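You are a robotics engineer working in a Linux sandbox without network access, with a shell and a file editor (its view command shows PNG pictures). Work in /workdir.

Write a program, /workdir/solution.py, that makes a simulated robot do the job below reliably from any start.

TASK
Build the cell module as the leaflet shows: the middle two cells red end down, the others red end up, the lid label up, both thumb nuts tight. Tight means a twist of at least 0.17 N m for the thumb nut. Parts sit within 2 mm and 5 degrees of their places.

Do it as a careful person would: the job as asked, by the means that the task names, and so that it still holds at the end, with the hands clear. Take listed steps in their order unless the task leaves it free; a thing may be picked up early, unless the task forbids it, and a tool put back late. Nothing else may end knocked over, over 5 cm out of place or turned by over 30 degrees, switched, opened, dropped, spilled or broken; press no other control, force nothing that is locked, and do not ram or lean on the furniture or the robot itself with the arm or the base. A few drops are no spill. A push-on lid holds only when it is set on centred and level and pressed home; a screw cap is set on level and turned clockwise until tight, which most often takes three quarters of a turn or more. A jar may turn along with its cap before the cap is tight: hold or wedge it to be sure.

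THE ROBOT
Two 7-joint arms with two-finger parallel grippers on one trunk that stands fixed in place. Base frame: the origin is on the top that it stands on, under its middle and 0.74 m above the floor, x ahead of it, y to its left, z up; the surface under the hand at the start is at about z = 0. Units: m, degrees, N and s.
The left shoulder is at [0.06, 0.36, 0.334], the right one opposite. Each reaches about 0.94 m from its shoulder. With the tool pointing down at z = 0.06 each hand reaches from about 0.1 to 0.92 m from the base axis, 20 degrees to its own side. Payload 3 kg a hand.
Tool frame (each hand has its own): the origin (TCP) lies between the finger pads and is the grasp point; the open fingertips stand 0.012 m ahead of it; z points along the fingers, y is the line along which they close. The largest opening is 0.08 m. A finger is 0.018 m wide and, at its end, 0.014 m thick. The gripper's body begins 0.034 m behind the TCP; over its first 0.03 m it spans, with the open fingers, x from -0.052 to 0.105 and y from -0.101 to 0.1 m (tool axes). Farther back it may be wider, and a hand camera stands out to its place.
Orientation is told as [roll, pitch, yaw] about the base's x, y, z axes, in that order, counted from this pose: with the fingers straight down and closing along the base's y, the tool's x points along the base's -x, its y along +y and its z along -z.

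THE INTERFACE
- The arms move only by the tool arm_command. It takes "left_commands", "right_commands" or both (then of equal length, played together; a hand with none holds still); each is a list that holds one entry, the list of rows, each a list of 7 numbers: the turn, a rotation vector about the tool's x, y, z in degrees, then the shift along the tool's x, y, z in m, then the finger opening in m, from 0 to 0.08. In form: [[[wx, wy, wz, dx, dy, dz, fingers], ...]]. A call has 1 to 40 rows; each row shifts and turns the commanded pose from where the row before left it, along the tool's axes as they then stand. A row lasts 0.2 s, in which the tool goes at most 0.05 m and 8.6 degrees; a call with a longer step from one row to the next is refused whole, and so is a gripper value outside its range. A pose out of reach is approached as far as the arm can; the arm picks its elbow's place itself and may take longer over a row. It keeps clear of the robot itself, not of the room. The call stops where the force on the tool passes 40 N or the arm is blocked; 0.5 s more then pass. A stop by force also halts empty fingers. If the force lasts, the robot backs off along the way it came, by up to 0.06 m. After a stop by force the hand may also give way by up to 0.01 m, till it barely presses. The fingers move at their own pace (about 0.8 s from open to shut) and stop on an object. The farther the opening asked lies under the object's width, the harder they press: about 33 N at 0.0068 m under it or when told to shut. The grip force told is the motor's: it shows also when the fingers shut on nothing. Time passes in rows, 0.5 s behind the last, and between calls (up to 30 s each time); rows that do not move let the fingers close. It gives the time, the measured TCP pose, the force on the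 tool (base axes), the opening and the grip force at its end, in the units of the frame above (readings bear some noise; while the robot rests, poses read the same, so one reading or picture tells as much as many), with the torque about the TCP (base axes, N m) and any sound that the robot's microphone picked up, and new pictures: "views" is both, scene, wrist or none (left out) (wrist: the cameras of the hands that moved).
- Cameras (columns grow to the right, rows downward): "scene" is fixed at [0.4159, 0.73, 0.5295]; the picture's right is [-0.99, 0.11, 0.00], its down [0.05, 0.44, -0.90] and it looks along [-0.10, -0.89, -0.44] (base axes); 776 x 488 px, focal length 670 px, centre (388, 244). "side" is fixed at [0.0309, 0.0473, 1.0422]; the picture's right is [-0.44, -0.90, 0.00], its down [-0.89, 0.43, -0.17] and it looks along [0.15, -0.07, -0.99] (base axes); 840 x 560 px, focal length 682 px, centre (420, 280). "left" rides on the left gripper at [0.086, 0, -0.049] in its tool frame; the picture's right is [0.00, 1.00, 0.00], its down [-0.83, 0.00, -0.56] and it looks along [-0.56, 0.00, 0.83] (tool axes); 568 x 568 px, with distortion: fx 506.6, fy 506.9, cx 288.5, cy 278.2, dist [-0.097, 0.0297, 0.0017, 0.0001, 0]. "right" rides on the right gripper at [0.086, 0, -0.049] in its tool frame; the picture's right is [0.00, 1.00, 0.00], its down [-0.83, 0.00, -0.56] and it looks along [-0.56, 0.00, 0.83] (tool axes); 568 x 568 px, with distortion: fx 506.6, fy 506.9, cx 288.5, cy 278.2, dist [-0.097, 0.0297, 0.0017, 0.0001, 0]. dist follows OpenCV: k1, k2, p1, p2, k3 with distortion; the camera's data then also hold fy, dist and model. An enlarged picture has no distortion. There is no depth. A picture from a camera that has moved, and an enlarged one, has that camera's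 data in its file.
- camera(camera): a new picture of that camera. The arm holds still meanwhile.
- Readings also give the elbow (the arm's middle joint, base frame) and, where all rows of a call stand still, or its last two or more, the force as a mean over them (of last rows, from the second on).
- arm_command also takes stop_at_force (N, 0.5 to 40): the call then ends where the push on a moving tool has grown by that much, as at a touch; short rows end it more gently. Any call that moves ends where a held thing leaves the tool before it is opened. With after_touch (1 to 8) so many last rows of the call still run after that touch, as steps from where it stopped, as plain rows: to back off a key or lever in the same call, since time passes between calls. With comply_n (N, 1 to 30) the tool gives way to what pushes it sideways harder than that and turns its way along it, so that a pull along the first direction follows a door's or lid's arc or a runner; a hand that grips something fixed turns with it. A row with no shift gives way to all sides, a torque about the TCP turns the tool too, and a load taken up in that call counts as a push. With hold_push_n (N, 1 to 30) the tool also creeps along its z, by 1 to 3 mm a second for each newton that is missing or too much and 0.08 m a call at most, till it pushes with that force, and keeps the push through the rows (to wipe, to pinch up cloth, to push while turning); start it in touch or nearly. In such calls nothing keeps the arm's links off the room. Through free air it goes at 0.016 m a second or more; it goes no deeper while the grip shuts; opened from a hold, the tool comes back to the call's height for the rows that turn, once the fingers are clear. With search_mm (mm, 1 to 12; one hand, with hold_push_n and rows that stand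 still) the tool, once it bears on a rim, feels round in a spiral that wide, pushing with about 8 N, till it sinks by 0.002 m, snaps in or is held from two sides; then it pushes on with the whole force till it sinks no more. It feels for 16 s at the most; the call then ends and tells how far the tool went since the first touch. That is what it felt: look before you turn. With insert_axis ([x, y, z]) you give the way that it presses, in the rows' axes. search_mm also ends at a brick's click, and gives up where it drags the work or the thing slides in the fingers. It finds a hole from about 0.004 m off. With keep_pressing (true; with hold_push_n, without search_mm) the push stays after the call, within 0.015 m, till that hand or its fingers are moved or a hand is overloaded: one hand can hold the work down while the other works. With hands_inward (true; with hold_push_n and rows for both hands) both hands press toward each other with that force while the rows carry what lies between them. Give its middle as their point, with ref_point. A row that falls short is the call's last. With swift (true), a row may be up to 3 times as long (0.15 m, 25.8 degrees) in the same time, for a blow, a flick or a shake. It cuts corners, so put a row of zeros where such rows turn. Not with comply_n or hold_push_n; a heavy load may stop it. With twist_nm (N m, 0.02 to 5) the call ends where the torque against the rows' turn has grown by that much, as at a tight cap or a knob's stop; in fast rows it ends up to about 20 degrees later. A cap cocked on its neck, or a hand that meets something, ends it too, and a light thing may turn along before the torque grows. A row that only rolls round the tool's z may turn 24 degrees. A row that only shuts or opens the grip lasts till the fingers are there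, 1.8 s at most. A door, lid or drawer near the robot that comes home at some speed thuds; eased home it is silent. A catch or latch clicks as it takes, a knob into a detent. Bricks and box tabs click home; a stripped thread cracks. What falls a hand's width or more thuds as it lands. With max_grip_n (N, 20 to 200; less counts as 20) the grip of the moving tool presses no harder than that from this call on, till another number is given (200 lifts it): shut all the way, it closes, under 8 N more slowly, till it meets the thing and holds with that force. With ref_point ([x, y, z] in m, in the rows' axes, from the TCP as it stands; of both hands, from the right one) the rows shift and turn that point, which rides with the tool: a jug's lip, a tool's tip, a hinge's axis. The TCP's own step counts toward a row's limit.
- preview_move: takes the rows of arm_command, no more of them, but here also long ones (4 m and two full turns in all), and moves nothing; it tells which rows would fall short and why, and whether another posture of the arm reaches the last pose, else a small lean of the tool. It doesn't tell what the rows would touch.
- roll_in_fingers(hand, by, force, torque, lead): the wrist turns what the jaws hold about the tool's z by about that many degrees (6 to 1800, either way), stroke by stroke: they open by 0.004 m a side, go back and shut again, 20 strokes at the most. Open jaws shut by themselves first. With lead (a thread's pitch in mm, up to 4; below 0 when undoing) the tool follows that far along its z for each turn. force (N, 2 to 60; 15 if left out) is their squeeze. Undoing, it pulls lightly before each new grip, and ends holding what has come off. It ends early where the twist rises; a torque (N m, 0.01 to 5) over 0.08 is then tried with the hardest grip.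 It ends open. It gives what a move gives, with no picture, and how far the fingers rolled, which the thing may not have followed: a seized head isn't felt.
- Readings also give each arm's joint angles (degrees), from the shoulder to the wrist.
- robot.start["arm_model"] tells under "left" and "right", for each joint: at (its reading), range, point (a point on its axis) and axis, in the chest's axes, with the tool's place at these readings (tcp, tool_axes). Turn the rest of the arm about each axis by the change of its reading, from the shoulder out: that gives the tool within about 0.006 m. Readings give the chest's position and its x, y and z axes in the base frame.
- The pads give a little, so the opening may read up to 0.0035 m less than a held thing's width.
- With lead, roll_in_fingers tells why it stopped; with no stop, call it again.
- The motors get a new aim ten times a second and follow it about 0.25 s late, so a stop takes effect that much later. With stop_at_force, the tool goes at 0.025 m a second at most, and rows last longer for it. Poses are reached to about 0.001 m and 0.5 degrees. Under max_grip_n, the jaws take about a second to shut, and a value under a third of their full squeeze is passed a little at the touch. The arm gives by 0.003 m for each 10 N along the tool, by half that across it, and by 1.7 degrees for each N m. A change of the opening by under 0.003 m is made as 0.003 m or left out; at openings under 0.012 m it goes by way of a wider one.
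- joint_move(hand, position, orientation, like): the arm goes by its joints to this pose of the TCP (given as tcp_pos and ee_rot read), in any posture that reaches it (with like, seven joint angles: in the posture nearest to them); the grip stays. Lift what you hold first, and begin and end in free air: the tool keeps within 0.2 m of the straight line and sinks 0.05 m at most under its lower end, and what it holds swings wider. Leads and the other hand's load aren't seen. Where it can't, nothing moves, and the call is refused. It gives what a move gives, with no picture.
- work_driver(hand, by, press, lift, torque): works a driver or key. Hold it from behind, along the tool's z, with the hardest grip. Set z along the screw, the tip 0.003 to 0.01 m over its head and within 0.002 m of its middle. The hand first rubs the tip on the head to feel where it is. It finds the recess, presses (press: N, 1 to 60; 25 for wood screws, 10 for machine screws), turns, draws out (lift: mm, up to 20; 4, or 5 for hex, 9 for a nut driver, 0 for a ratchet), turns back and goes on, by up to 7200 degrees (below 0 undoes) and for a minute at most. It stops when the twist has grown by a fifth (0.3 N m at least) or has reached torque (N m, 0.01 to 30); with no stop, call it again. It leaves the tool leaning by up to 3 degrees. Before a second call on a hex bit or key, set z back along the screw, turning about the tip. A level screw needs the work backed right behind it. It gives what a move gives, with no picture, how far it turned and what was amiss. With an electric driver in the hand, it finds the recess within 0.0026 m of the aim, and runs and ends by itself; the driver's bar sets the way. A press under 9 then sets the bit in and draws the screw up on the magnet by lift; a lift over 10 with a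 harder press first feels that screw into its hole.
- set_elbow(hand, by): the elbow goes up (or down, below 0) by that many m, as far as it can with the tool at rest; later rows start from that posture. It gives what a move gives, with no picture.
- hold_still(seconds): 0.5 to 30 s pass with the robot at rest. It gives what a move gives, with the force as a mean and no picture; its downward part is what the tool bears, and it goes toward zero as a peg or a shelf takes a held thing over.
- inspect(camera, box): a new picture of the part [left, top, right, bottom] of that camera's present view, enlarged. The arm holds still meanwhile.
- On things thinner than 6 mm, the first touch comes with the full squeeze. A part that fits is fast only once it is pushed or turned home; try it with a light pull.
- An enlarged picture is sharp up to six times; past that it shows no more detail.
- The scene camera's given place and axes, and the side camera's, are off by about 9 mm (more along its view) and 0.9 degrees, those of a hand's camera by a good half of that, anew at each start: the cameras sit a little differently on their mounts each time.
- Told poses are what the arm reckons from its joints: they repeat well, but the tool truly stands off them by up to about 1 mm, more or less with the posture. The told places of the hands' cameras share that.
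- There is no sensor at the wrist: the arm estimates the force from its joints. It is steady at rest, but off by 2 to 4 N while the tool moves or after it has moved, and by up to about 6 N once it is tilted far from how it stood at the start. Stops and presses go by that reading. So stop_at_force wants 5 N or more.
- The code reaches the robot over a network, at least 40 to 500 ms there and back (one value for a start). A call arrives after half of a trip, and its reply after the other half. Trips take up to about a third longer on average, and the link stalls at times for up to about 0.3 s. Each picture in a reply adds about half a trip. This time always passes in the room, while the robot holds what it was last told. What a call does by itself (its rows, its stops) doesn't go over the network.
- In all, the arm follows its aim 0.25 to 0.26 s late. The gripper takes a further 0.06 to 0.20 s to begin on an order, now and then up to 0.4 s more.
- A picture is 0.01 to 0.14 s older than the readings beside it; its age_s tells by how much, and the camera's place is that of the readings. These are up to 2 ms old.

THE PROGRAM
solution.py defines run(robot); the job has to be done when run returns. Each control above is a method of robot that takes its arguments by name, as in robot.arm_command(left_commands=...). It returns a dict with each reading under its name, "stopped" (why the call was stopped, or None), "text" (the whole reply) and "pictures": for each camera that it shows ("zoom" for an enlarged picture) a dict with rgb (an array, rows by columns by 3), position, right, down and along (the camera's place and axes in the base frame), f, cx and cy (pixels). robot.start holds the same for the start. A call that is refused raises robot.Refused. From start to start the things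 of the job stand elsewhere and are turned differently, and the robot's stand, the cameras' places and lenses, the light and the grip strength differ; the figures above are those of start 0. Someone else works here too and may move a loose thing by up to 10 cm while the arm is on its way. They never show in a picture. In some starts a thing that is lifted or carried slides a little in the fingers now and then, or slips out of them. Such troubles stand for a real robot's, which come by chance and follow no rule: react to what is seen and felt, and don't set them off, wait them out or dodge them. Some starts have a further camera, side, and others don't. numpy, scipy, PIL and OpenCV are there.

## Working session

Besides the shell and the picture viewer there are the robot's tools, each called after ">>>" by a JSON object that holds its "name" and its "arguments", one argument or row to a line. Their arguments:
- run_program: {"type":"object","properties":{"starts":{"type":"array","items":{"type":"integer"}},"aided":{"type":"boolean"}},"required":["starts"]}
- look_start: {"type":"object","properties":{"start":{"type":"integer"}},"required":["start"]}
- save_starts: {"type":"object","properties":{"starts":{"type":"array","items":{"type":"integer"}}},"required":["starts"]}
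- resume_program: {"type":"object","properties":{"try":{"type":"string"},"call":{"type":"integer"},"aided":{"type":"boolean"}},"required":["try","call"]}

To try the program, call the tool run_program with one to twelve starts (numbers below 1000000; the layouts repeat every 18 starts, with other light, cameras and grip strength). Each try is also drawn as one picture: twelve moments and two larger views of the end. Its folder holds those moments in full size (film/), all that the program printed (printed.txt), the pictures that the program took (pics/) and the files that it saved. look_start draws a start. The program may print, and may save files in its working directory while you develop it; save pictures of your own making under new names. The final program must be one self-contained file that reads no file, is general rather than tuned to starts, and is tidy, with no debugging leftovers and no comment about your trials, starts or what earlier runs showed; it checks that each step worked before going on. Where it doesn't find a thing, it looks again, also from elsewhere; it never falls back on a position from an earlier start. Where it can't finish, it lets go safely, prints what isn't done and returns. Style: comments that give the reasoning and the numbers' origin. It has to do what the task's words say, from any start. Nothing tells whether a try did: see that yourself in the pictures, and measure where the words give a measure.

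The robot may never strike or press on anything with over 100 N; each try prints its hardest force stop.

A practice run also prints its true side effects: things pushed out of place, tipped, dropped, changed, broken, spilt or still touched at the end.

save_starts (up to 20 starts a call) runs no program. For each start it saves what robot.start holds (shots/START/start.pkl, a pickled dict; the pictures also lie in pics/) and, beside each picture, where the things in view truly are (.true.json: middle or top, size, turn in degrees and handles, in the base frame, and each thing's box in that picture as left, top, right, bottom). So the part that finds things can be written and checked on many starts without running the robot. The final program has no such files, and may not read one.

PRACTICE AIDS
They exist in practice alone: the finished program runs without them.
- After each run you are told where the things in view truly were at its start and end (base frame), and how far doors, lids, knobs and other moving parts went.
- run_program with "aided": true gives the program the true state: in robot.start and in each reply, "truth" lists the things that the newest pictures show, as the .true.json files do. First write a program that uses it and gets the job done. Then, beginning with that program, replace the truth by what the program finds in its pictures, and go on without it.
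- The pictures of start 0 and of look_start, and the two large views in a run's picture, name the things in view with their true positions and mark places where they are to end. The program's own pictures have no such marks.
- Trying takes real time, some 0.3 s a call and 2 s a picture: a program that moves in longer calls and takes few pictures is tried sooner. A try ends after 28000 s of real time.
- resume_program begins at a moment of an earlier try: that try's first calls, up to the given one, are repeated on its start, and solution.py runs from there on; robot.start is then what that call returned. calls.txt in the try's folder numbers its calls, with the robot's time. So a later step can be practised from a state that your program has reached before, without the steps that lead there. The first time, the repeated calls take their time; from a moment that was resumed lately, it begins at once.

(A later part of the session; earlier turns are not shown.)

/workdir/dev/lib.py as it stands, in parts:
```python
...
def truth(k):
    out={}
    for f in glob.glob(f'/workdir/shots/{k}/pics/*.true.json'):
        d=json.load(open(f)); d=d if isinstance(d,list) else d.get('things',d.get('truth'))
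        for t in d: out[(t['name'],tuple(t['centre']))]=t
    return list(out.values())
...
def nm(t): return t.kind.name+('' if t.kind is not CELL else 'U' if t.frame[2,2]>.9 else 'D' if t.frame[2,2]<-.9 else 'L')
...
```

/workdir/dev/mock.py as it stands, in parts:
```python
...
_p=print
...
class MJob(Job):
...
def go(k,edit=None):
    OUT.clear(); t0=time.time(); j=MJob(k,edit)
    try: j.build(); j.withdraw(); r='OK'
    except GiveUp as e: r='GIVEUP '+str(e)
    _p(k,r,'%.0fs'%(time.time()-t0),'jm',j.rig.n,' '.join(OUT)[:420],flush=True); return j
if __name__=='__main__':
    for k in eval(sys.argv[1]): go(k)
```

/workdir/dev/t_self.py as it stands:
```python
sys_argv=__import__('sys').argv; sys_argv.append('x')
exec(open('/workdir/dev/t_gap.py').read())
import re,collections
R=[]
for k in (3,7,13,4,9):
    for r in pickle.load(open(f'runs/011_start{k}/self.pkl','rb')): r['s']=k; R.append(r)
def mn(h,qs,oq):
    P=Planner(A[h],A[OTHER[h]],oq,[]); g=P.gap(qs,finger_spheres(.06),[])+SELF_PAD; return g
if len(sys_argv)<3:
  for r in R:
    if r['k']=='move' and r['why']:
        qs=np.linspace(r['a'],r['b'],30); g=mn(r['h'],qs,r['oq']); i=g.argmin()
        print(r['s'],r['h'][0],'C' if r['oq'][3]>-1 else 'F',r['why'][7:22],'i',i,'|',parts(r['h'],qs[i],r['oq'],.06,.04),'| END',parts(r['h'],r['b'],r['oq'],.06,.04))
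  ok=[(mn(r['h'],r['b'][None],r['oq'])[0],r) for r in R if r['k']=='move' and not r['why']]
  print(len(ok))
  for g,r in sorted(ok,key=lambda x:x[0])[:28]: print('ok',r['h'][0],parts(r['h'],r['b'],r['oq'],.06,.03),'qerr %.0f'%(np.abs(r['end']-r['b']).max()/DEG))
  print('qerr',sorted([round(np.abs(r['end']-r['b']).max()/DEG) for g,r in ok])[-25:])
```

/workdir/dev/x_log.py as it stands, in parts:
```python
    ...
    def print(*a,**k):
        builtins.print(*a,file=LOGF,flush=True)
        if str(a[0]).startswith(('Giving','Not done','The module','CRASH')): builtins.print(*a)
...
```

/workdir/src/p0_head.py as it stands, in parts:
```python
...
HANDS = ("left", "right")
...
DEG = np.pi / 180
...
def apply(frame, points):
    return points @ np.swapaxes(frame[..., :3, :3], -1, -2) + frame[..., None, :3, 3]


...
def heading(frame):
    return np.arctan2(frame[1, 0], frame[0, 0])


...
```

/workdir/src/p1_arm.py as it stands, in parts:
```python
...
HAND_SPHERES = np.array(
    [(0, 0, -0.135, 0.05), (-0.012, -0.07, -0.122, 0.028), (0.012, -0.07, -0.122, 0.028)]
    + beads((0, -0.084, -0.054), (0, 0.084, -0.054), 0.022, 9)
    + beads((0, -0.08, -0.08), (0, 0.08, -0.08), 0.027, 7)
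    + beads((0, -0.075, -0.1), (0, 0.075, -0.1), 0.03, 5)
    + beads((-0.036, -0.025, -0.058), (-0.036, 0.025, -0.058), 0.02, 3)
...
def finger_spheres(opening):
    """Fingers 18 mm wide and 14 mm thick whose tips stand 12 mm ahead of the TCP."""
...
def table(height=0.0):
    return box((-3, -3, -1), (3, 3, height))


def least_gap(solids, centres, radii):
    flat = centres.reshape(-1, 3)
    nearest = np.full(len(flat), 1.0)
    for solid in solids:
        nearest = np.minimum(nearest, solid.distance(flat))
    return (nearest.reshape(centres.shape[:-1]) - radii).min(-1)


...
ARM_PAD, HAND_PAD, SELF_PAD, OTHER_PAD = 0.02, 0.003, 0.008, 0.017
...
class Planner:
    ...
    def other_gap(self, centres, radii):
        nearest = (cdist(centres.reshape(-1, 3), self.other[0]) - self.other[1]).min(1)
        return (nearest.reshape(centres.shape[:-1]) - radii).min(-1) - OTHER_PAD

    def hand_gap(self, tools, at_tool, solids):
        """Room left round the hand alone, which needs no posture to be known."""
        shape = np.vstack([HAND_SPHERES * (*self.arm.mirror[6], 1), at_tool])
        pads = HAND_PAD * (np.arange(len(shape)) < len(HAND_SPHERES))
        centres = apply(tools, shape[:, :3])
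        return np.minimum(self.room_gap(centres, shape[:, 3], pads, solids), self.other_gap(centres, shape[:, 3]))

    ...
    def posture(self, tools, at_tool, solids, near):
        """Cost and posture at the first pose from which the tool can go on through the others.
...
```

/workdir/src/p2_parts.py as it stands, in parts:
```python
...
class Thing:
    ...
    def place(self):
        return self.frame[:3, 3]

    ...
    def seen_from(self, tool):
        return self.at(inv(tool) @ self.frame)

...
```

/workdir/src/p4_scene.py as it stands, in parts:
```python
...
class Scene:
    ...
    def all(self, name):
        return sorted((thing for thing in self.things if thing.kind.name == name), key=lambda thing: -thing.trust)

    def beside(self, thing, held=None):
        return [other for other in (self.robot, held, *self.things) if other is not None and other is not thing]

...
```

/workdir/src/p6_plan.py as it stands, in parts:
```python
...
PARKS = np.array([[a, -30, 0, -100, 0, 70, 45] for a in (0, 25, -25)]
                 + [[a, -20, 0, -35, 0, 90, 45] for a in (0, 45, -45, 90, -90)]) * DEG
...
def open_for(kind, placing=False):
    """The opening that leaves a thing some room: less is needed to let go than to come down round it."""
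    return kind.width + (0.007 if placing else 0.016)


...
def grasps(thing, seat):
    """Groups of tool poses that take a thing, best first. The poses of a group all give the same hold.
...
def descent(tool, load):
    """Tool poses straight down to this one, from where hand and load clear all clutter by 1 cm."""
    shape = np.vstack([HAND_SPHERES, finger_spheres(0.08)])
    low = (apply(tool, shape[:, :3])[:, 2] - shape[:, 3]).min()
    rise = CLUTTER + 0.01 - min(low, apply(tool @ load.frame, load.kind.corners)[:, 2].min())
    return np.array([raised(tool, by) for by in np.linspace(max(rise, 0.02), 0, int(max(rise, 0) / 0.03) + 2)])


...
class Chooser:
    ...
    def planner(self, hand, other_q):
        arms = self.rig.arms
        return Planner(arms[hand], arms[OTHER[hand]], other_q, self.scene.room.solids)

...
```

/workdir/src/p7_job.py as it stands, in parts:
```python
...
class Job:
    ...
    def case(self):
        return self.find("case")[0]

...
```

```bash
cd /workdir && sed -n 331,600p src/p7*.py; cat dev/x_log.py
```

```text
        if kind is CELL and seat.frame[2, 2] < 0:
            return None      # a cell can't stand on its button
        solids, near = self.scene.beside(gone)[1:], gone.frame if gone else self.origin
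        for frame in choose.free_spots(Thing(kind, pose((*near[:2, 3], -kind.corners[0, 2]))), solids):
            stand = choose.placing(hand, load, frame, solids)
            if stand and choose.direct(self.hands, Thing(kind, frame, 0), seat, case, gone):
                return stand
        return None

    def put_back(self):
        """Returns the load to where it was taken from, or else to any free spot."""
        load, things = self.load, self.scene.things
        around = [thing for thing in things if thing.kind is not BLOCK]
        stand = self.choose.placing(self.busy, load, self.origin, around)
        height = RESTS[load.kind.name][0][1] if abs(self.origin[2, 2]) > 0.9 else self.origin[2, 3]
        for frame in self.choose.free_spots(load.at(raised(self.origin, height - self.origin[2, 3])), things):
            stand = stand or self.choose.placing(self.busy, load, frame, things)
        if not stand:
            raise GiveUp(f"there is no place to put the {load.kind.name} down")
        self.set_down(stand)

    def set_down(self, stand):
        hand, kind, frame = stand.hand, self.load.kind, stand.work @ self.load.frame
        self.go(stand)
        self.look(hand)
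        tools = descent(frame @ inv(self.load.frame), self.load)
        self.check_room(stand, tools, np.vstack([finger_spheres(open_for(kind, True)), load_spheres(self.load)]),
                        [thing for thing in self.scene.things if thing.kind is not BLOCK])
        self.move(hand, tools[0])
        if not self.lower(hand, tools[-1], 0.006):
            self.choose.barred.append(stand)
            raise Setback(f"the {kind.name} met something above the table")
        self.leave()

    def lower(self, hand, tool, within):
        """Feels its way down to 1 mm past a pose, for a light touch. Tells whether the load got near enough."""
        height = (tool @ self.load.frame)[2, 3] + within
        self.rig.glide(hand, raised(tool, -0.001), stop_at_force=TOUCH)
        self.check_hold()
        if 0 < (self.rig.tool(hand) @ self.load.frame)[2, 3] - height < 0.006:
            self.see_load(self.snap(hand))      # a load that has slid in the fingers touches early
        return (self.rig.tool(hand) @ self.load.frame)[2, 3] < height

    def deliver(self, seat):
        """Brings the load to its seat, or else to the table for a better hold. Tells whether it is seated."""
        rig, hand, case = self.rig, self.busy, self.case()
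        stand = self.choose.seating(hand, self.load, seat, case, self.scene.things)
        if not stand:
            stand = self.resting(hand, self.load, seat)
            self.set_down(stand) if stand else self.put_back()
            return False
        goal = inv(case.frame) @ stand.work @ self.load.frame
        self.go(stand)
        # After a miss it tries again 1.2 mm to each side; the bevels catch a part from about 1.5 mm off.
        for aside in np.array([(0, 0, 0), (0, 0, 0), (1, 0, 0), (-1, 0, 0), (0, 1, 0), (0, -1, 0)]) * 0.0012:
            self.rise(hand)
            tool = self.see_case(*self.look(hand)).frame @ goal @ inv(self.load.frame) @ pose(aside)
            if not alike(tool, stand.work, 0.012, (4 if seat.kind is NUT else 8) * DEG):
                raise Setback(f"the case or the {seat.kind.name} has shifted")
            self.move(hand, descent(tool, self.load)[0])
            if self.lower(hand, tool, 0.0017 if seat.kind is NUT else 0.003):
                break
        else:
            self.choose.barred.append(stand)
            raise Setback(f"{seat.name} does not go in")
        if seat.kind is NUT:
            seat.turned = self.stroke(hand, stand.sweep)
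        self.scene.build_up([*self.filled, seat])
        self.let_go()
        return True

    def sits(self, seat):
        """Whether a look shows a part at its seat. From the side, 3 mm too high would seem 2.3 mm off."""
        for distance in (0.17, 0.2, 0.25):
            middle = apply(self.case().frame @ seat.now, seat.kind.corners[-1:] * UP)[0]
            view = self.observe(middle, distance, DICE.permutation(SPINS)[:12], np.array([-15, 0, 20]) * DEG)
            if not view:
                continue
            case = self.see_case(view, None)
            self.scene.build_up([other for other in self.filled if other is not seat])
            others, part = self.scene.beside(None), Thing(seat.kind, case.frame @ seat.now)
            found, support = refine([view], part, others, SEATED, (10, 6, 4, 3, 2))
            score = view.match(found, others).score
            tops = view.project(np.array([apply(thing.frame, seat.kind.corners[-1:] * UP * seat.frame[2, 2])[0]
                                          for thing in (part, found)]))
            off = np.linalg.norm(tops[1] - tops[0]) / view.scale(middle)
            self.scene.build_up([*self.filled, seat])
            self.note = (support, score, off * 1e3)
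            if support > 0.25 and score > 0.5 and off < 0.0016:
                return True
        self.scene.build_up(self.filled)
        return False

    # ---- screwing

    def stroke(self, hand, angle):
        """Turns the held nut clockwise, following its thread. Gives how far the tool turned."""
        rig, before = self.rig, self.rig.aim[hand]
        if rig.roll(hand, angle, PITCH * angle / (2 * np.pi)):
            return (heading(before) - heading(rig.tool(hand)) + 10 * DEG) % (2 * np.pi) - 10 * DEG
        return angle

    def tighten(self, seat):
        """Runs a started nut down in long strokes, then twists it in short ones till the pads slip."""
        rig, opening = self.rig, open_for(NUT, True)

        def over(case, yaw):
            # The fingertips stay 6.5 mm above the lid and still have as much of the wheel when it is down.
            return tool_pose((case.frame @ seat.frame)[:3, 3] + UP * 0.0185, yaw)

        case = self.case()
        for sweep in SWEEPS:
            stands = [self.choose.stand(hand, [descent(over(case, yaw), NO_LOAD) for yaw in SPINS], opening,
                                        self.scene.beside(case)[1:], turning(sweep)) for hand in self.hands]
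            if any(stands):
                break
        else:
            raise GiveUp(f"no hand has room to turn {seat.name}")
        stand = min(filter(None, stands), key=lambda stand: stand.cost)
        hand = self.busy = stand.hand
        rig.grip(hand, opening)
        self.go(stand)
        start = over(self.see_case(*self.look(hand)), heading(stand.work) + np.pi)
        if not alike(start, stand.work, 0.012, 8 * DEG):
            raise Setback("the case has shifted")
        self.move(hand, descent(start, NO_LOAD)[0])
        self.move(hand, start, stop_at_force=TOUCH)

        def wind(angle, press=0.0):
            """One stroke and the way back. Gives how far the pads slid down, and the twist that they bore."""
            rig.grip(hand, 0)
            if abs(rig.width(hand) - NUT.width) > 0.002:
                raise Setback(f"{seat.name} is not between the fingers")
            if press:
                self.move(hand, raised(start, -press))
            height, turned = rig.tool(hand)[2, 3], self.stroke(hand, angle)
            seat.turned += turned
            slide, twist = height - rig.tool(hand)[2, 3] - PITCH * turned / (2 * np.pi), rig.twist(hand)
            rig.grip(hand, opening)
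            twist -= rig.twist(hand)      # the reading wanders, but not between these two
            self.move(hand, raised(rig.aim[hand], start[2, 3] - rig.aim[hand][2, 3]))
            if rig.roll(hand, -turned):
                raise Setback("the hand could not turn back")
            self.wound((slide * 1e3, twist))
            return slide, twist

        down = 2 * np.pi * THREAD / PITCH
        while (angle := min(sweep, down - 80 * DEG - seat.turned)) > 20 * DEG:
            wind(angle)
        # Unpressed, the case would spin along at about 0.16 N m. 5 mm against the arm's give make 13 N,
        # and with that it holds nearly twice as much. Pads that slip round also slide down under this push.
        # A stroke of 40 degrees takes them over a ridge of the knurl, where they grip best.
        firm = 0
        while seat.turned < down + 6 * np.pi:
            slide, twist = wind(40 * DEG, 0.005)
            firm = firm + 1 if slide > 0.0008 or twist > TIGHT else 0
            if firm == 2:
                self.rise(hand)
                return self.follow_spin(hand, seat)
        raise Setback(f"{seat.name} does not come tight")

    def follow_spin(self, hand, seat):
        """Finds the case again after it may have turned clockwise about the post that was held."""
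        view, case = self.snap(hand), self.case()
        post, others = pose((case.frame @ seat.frame)[:3, 3]), self.scene.beside(case)
        self.scene.build_up(self.filled)
        guesses = [case.at(post @ pose(axes=turn(2, -a)) @ inv(post) @ case.frame) for a in np.arange(0, 121, 4) * DEG]
        case.frame = max((refine([view], guess, others, RESTING, (10, 6, 3, 2)) for guess in guesses),
                         key=lambda fit: fit[1])[0].frame

    def wound(self, note):
        pass

    # ---- the whole

    def insist(self, step, what):
        """Repeats a step till it tells that it is done, and picks itself up after each setback."""
        troubled = False
        for _ in range(12):
            try:
                if troubled:
                    self.recover()
                troubled = False
                if step():
                    return
            except Setback as setback:
                print(f"{what}: {setback}; trying again")
                troubled = True
        raise GiveUp(f"{what} failed again and again")

    def recover(self):
        """Gets the working hand aloft, with its load if it still has that."""
        rig, hand = self.rig, self.busy
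        rig.rest()
        if self.load and abs(rig.width(hand) - self.load.kind.width) > 0.004:
            self.last_seen[self.load.kind.name], self.load = rig.tool(hand)[:3, 3] * (1, 1, 0), None
        if not self.load and rig.opening[hand] == 0:
            rig.grip(hand, rig.width(hand) + 0.007)
        self.rise(hand)

    def make_room(self):
        """Drags the case out to where the hands can work on it, unless it stands there."""
        case, seats = self.case(), self.seats[len(self.done):]
        if alike(case.frame, self.good_place, 0.01, 5 * DEG):
            return
        self.good_place = case.frame
        if not self.choose.workable(self.hands, case, seats):
            # Without a plan, a leaning hand may still manage.
            if plan := self.choose.dragging(self.hands, case, lambda moved: self.choose.workable(self.hands, moved, seats)):
                self.good_place = np.eye(4)
                self.drag(case, *plan)

    def fill(self, seat):
        if not self.load:
            self.make_room()
            self.fetch(seat)
        if not self.load or not self.deliver(seat):
            return False
        if not self.sits(seat):
            raise Setback("the part is not in its seat")
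        self.filled.append(seat)
        return True

    def screw_down(self, seat):
        self.make_room()
        self.tighten(seat)
        if not self.sits(seat):
            raise Setback("the nut is not down")
        return True

    def build(self):
        self.insist(self.survey, "looking round")
        for seat in self.seats:
            self.insist(lambda: self.fill(seat), seat.name)
            if seat.kind is NUT:
                self.insist(lambda: self.screw_down(seat), seat.name)
            self.done.append(seat)

    def withdraw(self):
        """Puts down whatever is still held and folds both arms away."""
        if self.load:
            self.put_back()
        for hand in (self.busy, OTHER[self.busy]):
            self.travel(hand, PARKS[0])
        return True


def run(robot):
    job = Job(robot)
    for stage in (job.build, lambda: job.insist(job.withdraw, "clearing the hands")):
        try:
            stage()
        except GiveUp as reason:
            print(f"Giving up: {reason}.")
    left = [seat.name for seat in job.seats if seat not in job.done]
    print(f"Not done: {', '.join(left)}." if left else "The module is built and both nuts are tight.")


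import pickle, time, traceback, functools
_run = run
def run(robot):
    global print
    import builtins; LOGF=open('log.txt','w')
    def print(*a,**k):
        builtins.print(*a,file=LOGF,flush=True)
        if str(a[0]).startswith(('Giving','Not done','The module','CRASH')): builtins.print(*a)
    D = []; t0 = time.process_time(); last = {}
    KINDS={'cell case':'case','battery cell':'cell','thumb nut':'nut','contact plate':'plate','module lid':'lid','cell block':'block'}
    def nm(t): return t.kind.name+('' if t.kind is not CELL else 'U' if t.frame[2,2]>.9 else 'D' if t.frame[2,2]<-.9 else 'L')
    def mm(v): return '('+','.join('%.1f'%(x*1e3) for x in v)+')'
    def log(job,*a): print('[%.0f|%.0f]'%(job.rig.now['clock'],time.process_time()-t0),*a,flush=True)
    def err(t):
        T=[x for x in last.get('truth') or [] if KINDS.get(x['name'])==t.kind.name]
        if not T: return ''
        c=apply(t.frame,(t.kind if t.kind.name!='case' else CASE).corners).mean(0); x=min(T,key=lambda x:np.linalg.norm(c-x['centre']))
        return ' err'+mm(c-x['centre'])+' tilt %s'%x.get('tilt')+('' if t.kind.is_round else ' dyaw %.1f'%((heading(t.frame)/DEG-x['yaw']+90)%180-90))
    def picture(self,hand):
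        self.rest(); r=self.robot.camera(camera=hand); last['truth']=r.get('truth'); p=r['pictures'][hand]
        D.append(dict(h=hand,pic={**p,'rgb':cv2.imencode('.png',p['rgb'])[1]},tool=self.tool(hand),opening=self.width(hand),truth=r.get('truth'),clock=self.now['clock'],q={h:self.joints(h) for h in HANDS},tag='pan' if len(D)<10 else ''))
        return p
    Rig.picture=picture
    def wrap(cls,name,before=None,after=None):
        f=getattr(cls,name)
        def g(self,*a,**k):
            if before: before(self,*a,**k)
            r=f(self,*a,**k)
            if after: after(self,r,*a,**k)
            return r
        setattr(cls,name,g)
    def snap_state(j,hand):
        last['job']=j
        last['state']=dict(things=[(t.kind.name,t.frame.copy(),t.error,t.trust) for t in j.scene.things],load=j.load and (j.load.kind.name,j.load.frame.copy()),filled=len(j.filled),fix={h:j.lenses[h].fix.copy() for h in HANDS},nb=len(j.scene.kinds[0].bodies))
    wrap(Job,'snap',snap_state,lambda j,r,hand:D[-1].update(last['state']))
    def inv_(j): return ' '.join(sorted('%s(%.0f,%.0f)'%(nm(t),*t.place[:2]*1e3) for t in j.scene.things))
    def st(s):
        w=s.work; return '%s yaw %.0f lean %.0f%s q%s'%(s.hand,(heading(w)/DEG)%360-180,np.arcsin(np.clip(w[2,0],-1,1))/DEG,'' if np.allclose(s.park,PARKS[0]) else ' CANDLE',np.round(s.q/DEG).astype(int).tolist())
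    wrap(Job,'survey',None,lambda j,r:log(j,'survey',j.hands,inv_(j),[mm(j.lenses[h].fix[:3]) for h in HANDS]))
    wrap(Job,'take',lambda j,t,s:log(j,'PICK',nm(t),mm(t.place),st(s),'hold',mm(t.seen_from(s.work).place),'#%d'%len(D)),lambda j,r,t,s:VERB and log(j,'  held w',j.rig.width(j.busy),j.rig.now[j.busy+'_grip_force']))
    wrap(Job,'drag',lambda j,t,s,w:log(j,'DRAG',nm(t),mm(w[-1][:2,3]),'%.0f -> %.0f'%(heading(w[0])/DEG,heading(w[-1])/DEG)))
    wrap(Job,'wound',lambda j,n:log(j,'  wound slide %.1f twist %.2f'%n))
    wrap(Job,'set_down',lambda j,s:s and log(j,'SET_DOWN',mm(s.work[:3,3]),st(s),'#%d'%len(D)))
    def ld(j,r,v):
        F=j.load.frame; z=F[:3,2]*np.sign(F[2,2]+1e-9)
        if VERB: log(j,'  load',mm(F[:3,3]),'tilt %.1f'%(np.arctan2(z[0],z[2])/DEG),'sup %.2f'%j.load.trust,err(r),'#%d'%(len(D)-1))
    wrap(Job,'see_load',None,ld)
    wrap(Job,'see_case',None,lambda j,r,v,h:VERB and log(j,'  case',mm(r.place[:2]),'%.1f'%(heading(r.frame)/DEG),err(r)))
    wrap(Job,'lower',None,lambda j,r,h,t,w:(VERB or not r) and log(j,'  lower',r,'dz %.1f'%((j.rig.tool(h)[2,3]-t[2,3])*1e3),j.rig.now[h+'_ft_force']))
    wrap(Job,'sits',None,lambda j,r,s:log(j,'  sits',s.name,r,np.round(getattr(j,'note',0),2),'#%d'%(len(D)-1)))
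    wrap(Job,'observe',None,lambda j,r,p,*a:VERB>1 and log(j,'  observe',mm(p),r is not None,inv_(j)))
    wrap(Job,'tighten',lambda j,s:log(j,'TIGHTEN',s.name,'case %.1f'%(heading(j.case().frame)/DEG)))
    wrap(Job,'stroke',lambda j,h,a,**k:last.update(tw=j.rig.twist(h)),lambda j,r,h,a,**k:log(j,'  stroke %.0f/%.0f'%(r/DEG,a/DEG),'sum %.0f'%(max([0]+[s.turned for s in j.seats if s not in j.done])/DEG),'z %.1f'%(j.rig.tool(h)[2,3]*1e3),'Fz',j.rig.now[h+'_ft_force'][2],'Tz %.2f %+.2f'%(last['tw'],j.rig.twist(h)-last['tw']),))
    def snd(r,res,*a,**k):
        x=[l for l in r.now['text'].split('\n') if not l.startswith(('left','right','chest','clock','head','stops so far'))]
        if x or res: print('     ',str(x or res)[:110])
    wrap(Rig,'play',None,snd)
    sw=Rig.swing
    def swing(r,h,path):
        if len(path)>3: print('      path',h,len(path))
        try: sw(r,h,path)
        except Setback as e: print('     ',h,str(e)[:90],np.round(r.joints(h)/DEG).astype(int).tolist(),np.round(path[-1]/DEG).astype(int).tolist()); raise
    Rig.swing=swing
    try: _run(robot)
    except Exception: print('CRASH',traceback.format_exc()[-300:]); print(traceback.format_exc())
    if 'job' in last: log(last['job'],'end',len(D))
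    pickle.dump(D,open('data.pkl','wb'))
VERB=1
```

```bash
cd /workdir && cat dev/lib.py | head -60; cat dev/build.sh; dev/build.sh; cat > dev/m1.py <<'E'
exec(open('/workdir/dev/mock.py').read().replace("__name__=='__main__'","0"))
for k in eval(sys.argv[1]):
    j=MJob(k); _p(k,' '.join('%s(%.0f,%.0f,%.0f)'%(nm(t),*t.place[:2]*1e3,heading(t.frame)/DEG) for t in j.scene.things if t.kind.name not in('cell','nut')))
    go(k)
E
python3 dev/m1.py "[0,6,8,11,12,15]"
```

```text
import glob
exec(compile(''.join(open(f).read() for f in sorted(glob.glob('/workdir/src/p*.py'))),'ALL','exec'))
import pickle,json,sys,time
np.set_printoptions(precision=3,suppress=True,linewidth=200)
def start(k): return pickle.load(open(f'/workdir/shots/{k}/start.pkl','rb'))
def truth(k):
    out={}
    for f in glob.glob(f'/workdir/shots/{k}/pics/*.true.json'):
        d=json.load(open(f)); d=d if isinstance(d,list) else d.get('things',d.get('truth'))
        for t in d: out[(t['name'],tuple(t['centre']))]=t
    return list(out.values())
def load(path):
    D=pickle.load(open(path,'rb')); L={}
    for d in D:
        if d['pic']['rgb'].ndim<3: d['pic']['rgb']=cv2.imdecode(d['pic']['rgb'],1)
        if d['h'] not in L: L[d['h']]=Lens(d['pic'])
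        d['v']=View(d['pic'],d['tool'],d['opening'],L[d['h']])
    return D,L
KINDS={'cell case':CASE,'battery cell':CELL,'thumb nut':NUT,'contact plate':PLATE,'module lid':LID,'cell block':BLOCK}
def true_thing(t):
    k=KINDS[t['name']]; c=np.array(t['centre'],float); R=turn(2,t['yaw']*DEG)
    if k is CELL: return Thing(k,pose(c,R@turn(0,t['tilt']*DEG)))
    c[2]=t['foot_top_z'][0]
    return Thing(k,pose(c,R))
def true_things(T): return [true_thing(t) for t in T if t['name'] in KINDS]
def mont(ims,cols=5,s=1.0,name='/workdir/v/m.png'):
    ims=[cv2.resize(np.ascontiguousarray(i),None,fx=s,fy=s,interpolation=cv2.INTER_AREA) for i in ims]
    while len(ims)%cols: ims.append(ims[0]*0)
    cv2.imwrite(name,np.vstack([np.hstack(ims[i:i+cols]) for i in range(0,len(ims),cols)])[:,:,::-1])
def draw(v,things,im=None,s=1,col=(255,255,0)):
    im=cv2.resize((255*(v.rgb/255.)**.7).astype(np.uint8),None,fx=s,fy=s) if im is None else im
    for t in things:
        own,_=t.outline(v.eye); P=apply(t.frame,own); w=P-v.eye
        ok=np.minimum(t.cast(v.eye,unit(w))[0]+.0025,v.depth(unit(w),[o for o in things if o is not t])+.001)>np.linalg.norm(w,axis=1)
        for u in v.project(P[ok]): cv2.circle(im,tuple(np.round((u+.5)*s-.5).astype(int)),1 if s>1 else 0,col,-1)
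    return im
PAL=np.array([(200,170,120),(150,90,160),(0,170,0),(255,0,0),(255,130,0),(255,255,0),(0,0,0),(220,220,255),(0,0,255)],np.uint8)
def balanced(path):
    D,L=load(path)
    for h in L: L[h].balance([d['v'] for d in D if d['h']==h and d['tag']=='pan'])
    return D,L
PAL=np.array([(200,170,120),(0,170,0),(255,0,0),(255,130,0),(255,255,0),(90,90,120),(0,0,255)],np.uint8)
def nm(t): return t.kind.name+('' if t.kind is not CELL else 'U' if t.frame[2,2]>.9 else 'D' if t.frame[2,2]<-.9 else 'L')
def nearest(t,TT):
    c=[o for o in TT if nm(o)==nm(t)]
    o=min(c,key=lambda o:np.linalg.norm(o.place-t.place),default=None)
    return (o,np.linalg.norm(o.place-t.place)) if o else (None,9)
BYNAME={k.name:k for k in (CASE,CELL,NUT,BLOCK,PLATE,LID)}
def assembled(nb):
    k=CASE
    for s in leaflet_seats():
        if len(k.bodies)>=nb: break
        k=k.carrying(s.kind,s.frame)
    return k
def replay(run):
    D,L=balanced(f'/workdir/runs/{run}/data.pkl')
    for h in L: L[h].fix=D[-1]['fix'][h]
    for d in D:
        d['v'].aim(); d['T']=[Thing(assembled(d['nb']) if n=='case' else BYNAME[n],f,e,t) for n,f,e,t in d['things']]
        d['L']=d['load'] and Thing(BYNAME[d['load'][0]],d['load'][1])
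#!/bin/bash
cd /workdir; cat src/p*.py "$@" > solution.py; python3 -m py_compile solution.py && wc -l solution.py
2035 solution.py
0 case(132,-40,8) plate(136,-180,-8) lid(259,-279,-173) block(230,138,-79)
0 GIVEUP no hand can take a part for the plate 10s jm 28 DRAG(10,-6,-30) l:case r:D l:D r:U x r:U r:U l:U
6 case(245,82,-86) plate(117,-201,147) lid(297,-116,-131) block(253,258,-92)
6 GIVEUP no hand can take a part for the plate 9s jm 21 r:D r:D r:U x r:U r:U r:U
8 case(269,-10,0) plate(127,-212,-33) lid(285,-169,-157) block(310,195,-100)
8 GIVEUP no hand can take a part for the plate 8s jm 18 r:D r:D r:U/-20 r:U r:U r:U
11 case(174,-67,115) plate(151,-229,-41) lid(304,-202,73) block(357,156,-86)
11 GIVEUP no hand can take a part for the plate 9s jm 21 l:D l:D r:U l:U l:U r:U
12 case(100,119,11) plate(183,-183,-93) lid(326,-216,-103) block(268,173,-88)
12 GIVEUP no hand can take a part for cell 6 11s jm 17 DRAG(16,-16,0) r:case r:D r:D r:U r:U r:U
15 case(121,99,83) plate(262,-34,-80) lid(260,-190,-121) block(287,180,-91)
15 GIVEUP no hand can take a part for cell 6 6s jm 18 r:D r:D r:U r:U r:U
```

```bash
cd /workdir && cat > dev/m2.py <<'E'
exec(open('/workdir/dev/mock.py').read().replace("__name__=='__main__'","0"))
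k=int(sys.argv[1]); name=sys.argv[2]
j=go(k); ch=j.choose; th=j.scene.all(name)[0]; seat=j.seats[len(j.done)]
_p(th.place*1e3, 'case',j.case().place*1e3,heading(j.case().frame)/DEG)
solids=[table(),*j.scene.beside(th)[1:]]; fing=finger_spheres(open_for(th.kind))
for n,tools in enumerate(grasps(th,seat)):
    row=[]
    for hand in HANDS:
        best=''
        for tool in tools:
            chain=descent(tool,th.seen_from(tool)); s='h'
            for pk in (0,1,2,3,4,5):
                pl=ch.planner(hand,PARKS[pk])
                if pl.hand_gap(chain,fing,solids).min()<0: continue
                s='p'
                if pl.posture(chain,fing,solids,PARKS[0]): s='OK%d'%pk; break
            if len(tools)<3 or s[0]=='O': best+=s+' '
        row.append(best)
    t=tools[0]
    if n<int(sys.argv[3]) or 'OK' in str(row): _p(n,'off %.0f lean %.0f'%(th.seen_from(t).place[0]*1e3,np.arcsin(t[2,0])/DEG),row)
E
python3 dev/m2.py 0 plate 6 | head -30;  python3 dev/m2.py 8 plate 6 | head -30
```

```text
0 GIVEUP no hand can take a part for the plate 9s jm 28 DRAG(10,-6,-30) l:case r:D l:D r:U x r:U r:U l:U
[ 136. -180.    0.] case [ 230. -100.    0.] -21.999999999675705
0 off -0 lean 0 ['h h ', 'h h ']
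1 off -15 lean 0 ['h h ', 'h h ']
2 off -3 lean 10 ['h h ', 'h h ']
3 off 3 lean -10 ['h h ', 'h h ']
4 off 15 lean 0 ['h h ', 'h h ']
5 off -30 lean 0 ['h h ', 'h h ']
8 GIVEUP no hand can take a part for the plate 8s jm 18 r:D r:D r:U/-20 r:U r:U r:U
[ 127. -212.    0.] case [269. -10.   0.] 0.0
0 off 0 lean 0 ['h h ', 'h h ']
1 off -15 lean 0 ['h h ', 'h h ']
2 off -3 lean 10 ['h h ', 'h h ']
3 off 3 lean -10 ['h h ', 'h h ']
4 off 15 lean 0 ['h h ', 'h h ']
5 off -30 lean 0 ['h h ', 'h h ']
```

```bash
cd /workdir && cat > dev/m3.py <<'E'
exec(open('/workdir/dev/mock.py').read().replace("__name__=='__main__'","0"))
k=int(sys.argv[1]); name=sys.argv[2]
j=go(k); ch=j.choose; th=j.scene.all(name)[0]; seat=j.seats[len(j.done)]
solids=[table(),*j.scene.beside(th)[1:]]; fing=finger_spheres(open_for(th.kind))
for n,tools in enumerate(grasps(th,seat)):
    row=[]
    for hand in HANDS:
        for tool in tools[:2]:
            chain=descent(tool,th.seen_from(tool)); pl=ch.planner(hand,PARKS[0])
            shape=np.vstack([HAND_SPHERES*(*pl.arm.mirror[6],1),fing]); c=apply(chain,shape[:,:3]); r=shape[:,3]
            row.append('%s[b%.0f f%.0f s%.0f o%.0f]'%(hand[0],1e3*(least_gap(pl.body,c,r).min()-SELF_PAD),1e3*least_gap(pl.furniture,c,r).min(),1e3*least_gap(solids,c,r).min(),1e3*pl.other_gap(c,r).min()))
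    t=tools[0]
    if n in (0,1,5,8,20,30): _p(n,'off %.0f lean %.0f'%(th.seen_from(t).place[0]*1e3,np.arcsin(t[2,0])/DEG),*row)
E
python3 dev/m3.py 0 plate;  python3 dev/m3.py 8 plate
```

```text
0 GIVEUP no hand can take a part for the plate 9s jm 28 DRAG(10,-6,-30) l:case r:D l:D r:U x r:U r:U l:U
0 off -0 lean 0 l[b-13 f228 s1 o14] l[b-13 f177 s1 o-4] r[b-13 f228 s1 o309] r[b-13 f177 s1 o307]
1 off -15 lean 0 l[b-18 f242 s1 o8] l[b-6 f163 s-1 o4] r[b-18 f242 s1 o304] r[b-6 f163 s-1 o312]
5 off -30 lean 0 l[b-22 f257 s1 o3] l[b2 f149 s-10 o13] r[b-22 f257 s1 o300] r[b2 f149 s-10 o318]
8 off -5 lean 20 l[b-3 f207 s-7 o24] l[b-22 f209 s3 o-11] r[b-3 f207 s-7 o323] r[b-22 f209 s3 o298]
20 off -8 lean 30 l[b2 f194 s-15 o29] l[b-24 f226 s4 o-10] r[b2 f194 s-15 o330] r[b-24 f226 s4 o297]
30 off -21 lean 30 l[b-6 f207 s-6 o21] l[b-21 f213 s4 o-7] r[b-6 f207 s-6 o324] r[b-21 f213 s4 o300]
8 GIVEUP no hand can take a part for the plate 7s jm 18 r:D r:D r:U/-20 r:U r:U r:U
0 off 0 lean 0 l[b-49 f299 s1 o-22] l[b-49 f299 s1 o-25] r[b-49 f299 s1 o355] r[b-49 f299 s1 o348]
1 off -15 lean 0 l[b-43 f307 s1 o-16] l[b-52 f291 s1 o-25] r[b-43 f307 s1 o345] r[b-52 f291 s1 o359]
5 off -30 lean 0 l[b-36 f308 s1 o-9] l[b-52 f283 s1 o-25] r[b-36 f308 s1 o334] r[b-52 f283 s1 o369]
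8 off -5 lean 20 l[b-52 f281 s3 o-25] l[b-40 f311 s3 o-22] r[b-52 f277 s3 o380] r[b-40 f311 s3 o322]
20 off -8 lean 30 l[b-51 f273 s4 o-24] l[b-36 f301 s4 o-11] r[b-51 f267 s4 o389] r[b-36 f314 s4 o312]
30 off -21 lean 30 l[b-52 f281 s4 o-25] l[b-43 f307 s4 o-16] r[b-52 f276 s4 o379] r[b-43 f307 s4 o322]
```

```bash
cd /workdir && ls bak bak/src_012 runs | head -80 | tr '\n' ' '; grep -n "self.body" bak/sol_013.py bak/src_012/p1*; grep -n "def grasps" -A42 bak/sol_013.py | tail -22; grep -n -i "refus\|stopped\|keeps\|fell short" runs/01[234]*/log.txt | cut -c1-260 | head -30
```

```text
bak: sol_013.py src_010 src_012  bak/src_012: p0_head.py p1_arm.py p2_parts.py p3_vision.py p4_scene.py p5_rig.py p6_plan.py p7_job.py  runs: 002_start0 003_start3 004_start3 005_start3 006_start3 007_start3 008_start11 009_start0 009_start1 009_start10 009_start17 009_start7 009_start8 010_start3 011_start12 011_start13 011_start3 011_start4 011_start7 011_start9 012_start0 012_start1 012_start12 012_start15 012_start3 012_start7 013_start0 013_start1 013_start12 013_start15 013_start17 013_start3 013_start7 013_start9 014_start3 bak/sol_013.py:278:        self.body = TRUNK + [box((-0.04, 0, 0), (0, 0, 0.1), 0.098, pose(a.foot)) for a in (arm, other)]
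bak/sol_013.py:281:        return np.minimum(least_gap(self.body, centres, radii) - SELF_PAD,
bak/sol_013.py:442:        self.body(x, y, 2 * radius, 2 * radius, low, high, colour, True)
bak/src_012/p1_arm.py:188:        self.body = TRUNK + [box((-0.04, 0, 0), (0, 0, 0.1), 0.098, pose(a.foot)) for a in (arm, other)]
bak/src_012/p1_arm.py:192:        to_robot = np.minimum((to_other - radii).min(-1) - OTHER_PAD, least_gap(self.body, centres, radii) - SELF_PAD)
1270-        # A lying cell is taken near the end that is to be on top, with the camera on that side.
1271-        tail = -thing.frame[:3, 2] * seat.frame[2, 2]
1272-        for lean in np.array([-20, -10, 0]) * DEG:
1273-            yield low_over(along(0.024), [np.arctan2(tail[1], tail[0])], lean)
1274-    elif kind is NUT:
1275-        for lean in LEANS:
1276-            yield low_over(along(0), SPINS, lean)
1277-    elif kind.width == CASE.width:
1278-        for lean, x, askew in itertools.product(LEANS, POST_X, SPINS[::2]):
1279-            yield [thing.frame @ tool_pose((x * MM, 0, 0.075), askew, lean)]
1280-    else:
1281-        choices = itertools.product(np.array([0, 15, -15, 30, -30, 42, -42, 48, -48]) * MM, LEANS)
1282-        for by, lean in sorted(choices, key=lambda c: abs(c[0] - 0.002) / 0.015 + abs(c[1]) / (10 * DEG)):
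1283-            yield low_over(along(by), heading(thing.frame) + spins(kind), lean)
1284-
1285-
1286-def descent(tool, load):
1287-    """Tool poses straight down to this one, from where hand and load clear all clutter by 1 cm."""
1288-    shape = np.vstack([HAND_SPHERES, finger_spheres(0.08)])
1289-    low = (apply(tool, shape[:, :3])[:, 2] - shape[:, 3]).min()
1290-    rise = CLUTTER + 0.01 - min(low, apply(tool @ load.frame, load.kind.corners)[:, 2].min())
1291-    return np.array([raised(tool, by) for by in np.linspace(max(rise, 0.02), 0, int(max(rise, 0) / 0.03) + 2)])
runs/012_start0/log.txt:37:      ["stopped in row 2 (right hand): the force on the tool changed by as much as was asked; the commanded pose now
runs/012_start0/log.txt:55:      left a move was refused: it found no way there; nothing moved [-90, -20, 0, -34, 1, 90, 45] [0, -30, 0, -100, 0, 70, 45]
runs/012_start0/log.txt:56:      left a move was refused: it found no way there; nothing moved [-90, -20, 0, -34, 1, 90, 45] [0, -30, 0, -100, 0, 70, 45]
runs/012_start0/log.txt:57:      left a move was refused: it found no way there; nothing moved [-90, -20, 0, -34, 1, 90, 45] [0, -30, 0, -100, 0, 70, 45]
runs/012_start0/log.txt:59:      left a move was refused: it found no way there; nothing moved [-90, -20, 0, -34, 1, 90, 45] [0, -30, 0, -100, 0, 70, 45]
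runs/012_start0/log.txt:60:      left a move was refused: it found no way there; nothing moved [-90, -20, 0, -34, 1, 90, 45] [0, -30, 0, -100, 0, 70, 45]
runs/012_start0/log.txt:61:      left a move was refused: it found no way there; nothing moved [-90, -20, 0, -34, 1, 90, 45] [0, -30, 0, -100, 0, 70, 45]
runs/012_start0/log.txt:63:      left a move was refused: it found no way there; nothing moved [-90, -20, 0, -34, 1, 90, 45] [0, -30, 0, -100, 0, 70, 45]
runs/012_start0/log.txt:64:      left a move was refused: it found no way there; nothing moved [-90, -20, 0, -34, 1, 90, 45] [0, -30, 0, -100, 0, 70, 45]
runs/012_start0/log.txt:65:      left a move was refused: it found no way there; nothing moved [-90, -20, 0, -34, 1, 90, 45] [0, -30, 0, -100, 0, 70, 45]
runs/012_start0/log.txt:67:      left a move was refused: it found no way there; nothing moved [-90, -20, 0, -34, 1, 90, 45] [0, -30, 0, -100, 0, 70, 45]
runs/012_start0/log.txt:68:      left a move was refused: it found no way there; nothing moved [-90, -20, 0, -34, 1, 90, 45] [0, -30, 0, -100, 0, 70, 45]
runs/012_start0/log.txt:69:      left a move was refused: it found no way there; nothing moved [-90, -20, 0, -34, 1, 90, 45] [0, -30, 0, -100, 0, 70, 45]
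runs/012_start0/log.txt:71:      left a move was refused: it found no way there; nothing moved [-90, -20, 0, -34, 1, 90, 45] [0, -30, 0, -100, 0, 70, 45]
runs/012_start0/log.txt:72:      left a move was refused: it found no way there; nothing moved [-90, -20, 0, -34, 1, 90, 45] [0, -30, 0, -100, 0, 70, 45]
runs/012_start0/log.txt:73:      left a move was refused: it found no way there; nothing moved [-90, -20, 0, -34, 1, 90, 45] [0, -30, 0, -100, 0, 70, 45]
runs/012_start0/log.txt:75:      left a move was refused: it found no way there; nothing moved [-90, -20, 0, -34, 1, 90, 45] [0, -30, 0, -100, 0, 70, 45]
runs/012_start0/log.txt:76:      left a move was refused: it found no way there; nothing moved [-90, -20, 0, -34, 1, 90, 45] [0, -30, 0, -100, 0, 70, 45]
runs/012_start0/log.txt:77:      left a move was refused: it found no way there; nothing moved [-90, -20, 0, -34, 1, 90, 45] [0, -30, 0, -100, 0, 70, 45]
runs/012_start0/log.txt:79:      left a move was refused: it found no way there; nothing moved [-90, -20, 0, -34, 1, 90, 45] [0, -30, 0, -100, 0, 70, 45]
runs/012_start0/log.txt:80:      left a move was refused: it found no way there; nothing moved [-90, -20, 0, -34, 1, 90, 45] [0, -30, 0, -100, 0, 70, 45]
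runs/012_start0/log.txt:81:      left a move was refused: it found no way there; nothing moved [-90, -20, 0, -34, 1, 90, 45] [0, -30, 0, -100, 0, 70, 45]
runs/012_start0/log.txt:84:      left a move was refused: it found no way there; nothing moved [-90, -20, 0, -34, 1, 90, 45] [0, -30, 0, -100, 0, 70, 45]
runs/012_start0/log.txt:85:      left a move was refused: it found no way there; nothing moved [-90, -20, 0, -34, 1, 90, 45] [0, -30, 0, -100, 0, 70, 45]
runs/012_start0/log.txt:86:      left a move was refused: it found no way there; nothing moved [-90, -20, 0, -34, 1, 90, 45] [0, -30, 0, -100, 0, 70, 45]
runs/012_start0/log.txt:89:      left a move was refused: it found no way there; nothing moved [-90, -20, 0, -34, 1, 90, 45] [0, -30, 0, -100, 0, 70, 45]
runs/012_start0/log.txt:90:      left a move was refused: it found no way there; nothing moved [-90, -20, 0, -34, 1, 90, 45] [0, -30, 0, -100, 0, 70, 45]
runs/012_start0/log.txt:91:      left a move was refused: it found no way there; nothing moved [-90, -20, 0, -34, 1, 90, 45] [0, -30, 0, -100, 0, 70, 45]
runs/012_start0/log.txt:94:      left a move was refused: it found no way there; nothing moved [-90, -20, 0, -34, 1, 90, 45] [0, -30, 0, -100, 0, 70, 45]
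runs/012_start0/log.txt:95:      left a move was refused: it found no way there; nothing moved [-90, -20, 0, -34, 1, 90, 45] [0, -30, 0, -100, 0, 70, 45]
```

```bash
cd /workdir && ls -t dev | head -40 | tr '\n' ' '; echo; for f in $(grep -l preview_move dev/*.py); do echo "== $f"; wc -l $f; done; head -c 1800 runs/011_start3/printed.txt
```

```text
m3.py m2.py m1.py mock.py x_log.py t_load3.py lg.sh ed.py t_load2.py t_self4.py t_self3.py t_self2.py t_self.py x_self.py t_gap.py t_load.py lib.py t_det.py t_room.py t_dbg.py t_lab.py t_nut.py t_zoom.py t_plot.py col.npy t_col.py fix.pkl t_cal.py show.py x_survey.py t_slab.py t_reach.py x_probe.py build.sh t_ik.py rect.py kin0.py base2.py meas.pkl meas.py 
== dev/x_probe.py
58 dev/x_probe.py
== dev/x_self.py
40 dev/x_self.py
155
```

```bash
cd /workdir && ls shots/8/pics shots/6/pics; python3 - <<'E'
import cv2,numpy as np,glob
ims=[]
for k in (8,6,11):
    f=glob.glob(f'/workdir/shots/{k}/pics/*side.png') or glob.glob(f'/workdir/shots/{k}/pics/*scene.png')
    ims.append(cv2.resize(cv2.imread(f[0]),(630,420)))
cv2.imwrite('/workdir/v/m.png',np.hstack(ims))
E
```

```text
shots/6/pics:
000_left.json
000_left.png
000_left.true.json
000_right.json
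000_right.png
000_right.true.json
000_scene.json
000_scene.png
000_scene.true.json
000_side.json
000_side.png
000_side.true.json

shots/8/pics:
000_left.json
000_left.png
000_left.true.json
000_right.json
000_right.png
000_right.true.json
000_scene.json
000_scene.png
000_scene.true.json
000_side.json
000_side.png
000_side.true.json
```

View /workdir/v/m.png

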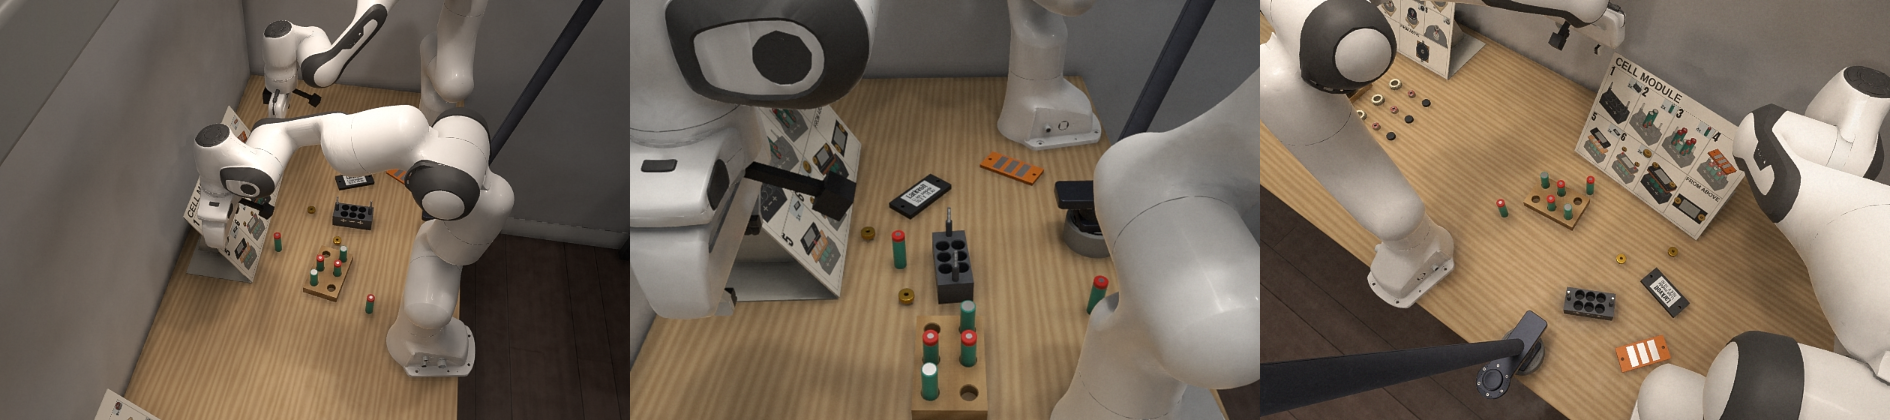

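```bash
cd /workdir && cat dev/x_self.py; cat dev/t_self4.py | head -40
```

```text
import pickle,re
def run(robot):
    global SELF_PAD
    job=Job(robot); job.survey(); rig=job.rig; A=rig.arms
    seed=int(abs(robot.start['left_tcp_pos'][0])*1e4+robot.start['pictures']['left']['rgb'].sum())%100000; R=np.random.default_rng(seed); out=[]
    for h in HANDS: rig.grip(h,.06)
    F=finger_spheres(.06); SELF_PAD=0.0
    real=robot.joint_move
    for h in HANDS:
      o=OTHER[h]
      for park in (PARKS[0],PARKS[1+R.integers(5)]):
        try:
            job.travel(h,PARKS[0]); job.travel(o,park)
        except Setback as e: print(e); continue
        P=job.choose.planner(h,rig.joints(o)); n=0
        for _ in range(3000):
            c=[A[h].foot,A[o].foot,A[o].foot,np.zeros(3)][R.integers(4)]; a=R.uniform(-100,100)*DEG; r=R.uniform(.1,.26)-(.04 if not c.any() else 0)
            low=tool_pose(c+(r*np.cos(a),r*np.sin(a),.0135),R.uniform(0,6.28),R.choice([0,0,0,0,10,-10,20,30])*DEG)
            tools=descent(low,NO_LOAD); res=P.posture(tools[:1],F,[table()],rig.joints(h))
            if not res: continue
            q=res[1]; ch=[q]
            for t in tools[1:]: ch.append(A[h].follow(ch[-1][None],t)[0])
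            bare=Planner(A[h],A[o],rig.joints(o),[]); g=bare.gap(np.array(ch),F,[])
            if g.min()>.035 or A[h].slack(np.array(ch)).min()<3*DEG or g.min()<-.02: continue
            path=P.route(rig.joints(h),q,F)
            if not path: continue
            n+=1; ok=True
            for b in path[1:]:
                a0=rig.joints(h)
                try: rig.swing(h,[a0,b]); why=None
                except Setback as e: why=str(e); ok=False
                out.append(dict(k='move',h=h,a=a0,b=b,end=rig.joints(h),oq=rig.joints(o),why=why))
                if not ok: break
            if ok:
                rows=np.array(rig.rows(h,[low],(tools[0][2,3]-.0135)/39.5/.2)).tolist()
                out.append(dict(k='prev',h=h,a=rig.joints(h),oq=rig.joints(o),top=rig.aim[h],low=low,n=len(rows),txt=robot.preview_move(**{h+'_commands':[rows]})['text']))
            if n>=14: break
    pickle.dump(out,open('self.pkl','wb')); print(len(out))
__import__('sys').argv+=['x','y']
exec(open('/workdir/dev/t_self.py').read())
for r in R:
    if r['k']!='move': continue
    h=r['h']; qs=np.linspace(r['a'],r['b'],30); g=mn(h,qs,r['oq']); e=np.abs(r['end']-r['b']).max()/DEG
    if r['why'] and (g.min()>.02 or 0<g.argmin()<25) or not r['why'] and e>11:
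        T=A[h].frames(qs)[-1][:,:3,3]
        print(r['why'] and r['why'][20:50],h,np.round(r['a']/DEG),np.round(r['b']/DEG),'end',np.round(r['end']/DEG),T[0],T[-1],'dev %.2f'%np.linalg.norm(T-np.linspace(T[0],T[-1],30),axis=1).max())
for p in PARKS: 
    c,r,l=A['right'].spheres(p,finger_spheres(.08)); print(A['right'].frames(p)[-1][:3,3],(c[:,1]-r).min(),(c[:,0]-r).min())
D,L=load('runs/010_start3/data.pkl')
for i in range(9,20): print(i,D[i]['h'],np.round(D[i]['q'][D[i]['h']]/DEG),D[i]['clock'])
```

```bash
cd /workdir && python3 dev/m2.py 12 cell 8 | cut -c1-150;  python3 dev/m2.py 15 cell 8 | cut -c1-150; python3 - <<'E'
exec(open('/workdir/dev/lib.py').read())
for k in range(18):
    T=truth(k); out=[]
    for t in T:
        if t['name'] in ('battery cell','thumb nut'):
            c=np.array(t['centre']); d=min(np.hypot(c[0]-.06,c[1]-s*.36) for s in (1,-1)); e=np.hypot(*c[:2])
            if d<.17 or e<.15 or 5<t['tilt']<175: out.append('%s(%.0f,%.0f) d%.0f tilt%.0f'%(t['name'][-4:],c[0]*1e3,c[1]*1e3,d*1e3,t['tilt']))
    print(k,sorted(set(out)))
E
```

```text
12 GIVEUP no hand can take a part for cell 6 11s jm 17 DRAG(16,-16,0) r:case r:D r:D r:U r:U r:U
[119. 260.  35.] case [260. -40.   0.] 11.000000000379565
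0 off 0 lean 0 ['', '']
1 off -5 lean 10 ['', '']
2 off 5 lean -10 ['', '']
3 off -10 lean 20 ['', '']
4 off 10 lean -20 ['', '']
5 off -14 lean 30 ['', '']
6 off -18 lean 40 ['', '']
7 off -21 lean 50 ['', '']
15 GIVEUP no hand can take a part for cell 6 6s jm 18 r:D r:D r:U r:U r:U
[260. 306.  10.] case [121.  99.   0.] 83.0
0 off -21 lean -20 ['h ', 'h ']
1 off -23 lean -10 ['h ', 'h ']
2 off -24 lean 0 ['h ', 'h ']
0 ['cell(66,198) d162 tilt0']
1 ['cell(149,227) d160 tilt0', 'cell(179,401) d126 tilt0', 'cell(201,276) d164 tilt180']
2 []
3 []
4 []
5 []
6 []
7 ['cell(98,19) d343 tilt0']
8 ['cell(185,287) d145 tilt0']
9 []
10 ['cell(146,238) d149 tilt0', 'cell(189,398) d134 tilt0']
11 []
12 ['cell(119,260) d116 tilt0']
13 []
14 ['cell(118,224) d148 tilt0']
15 ['cell(260,306) d207 tilt90']
16 []
17 []
```

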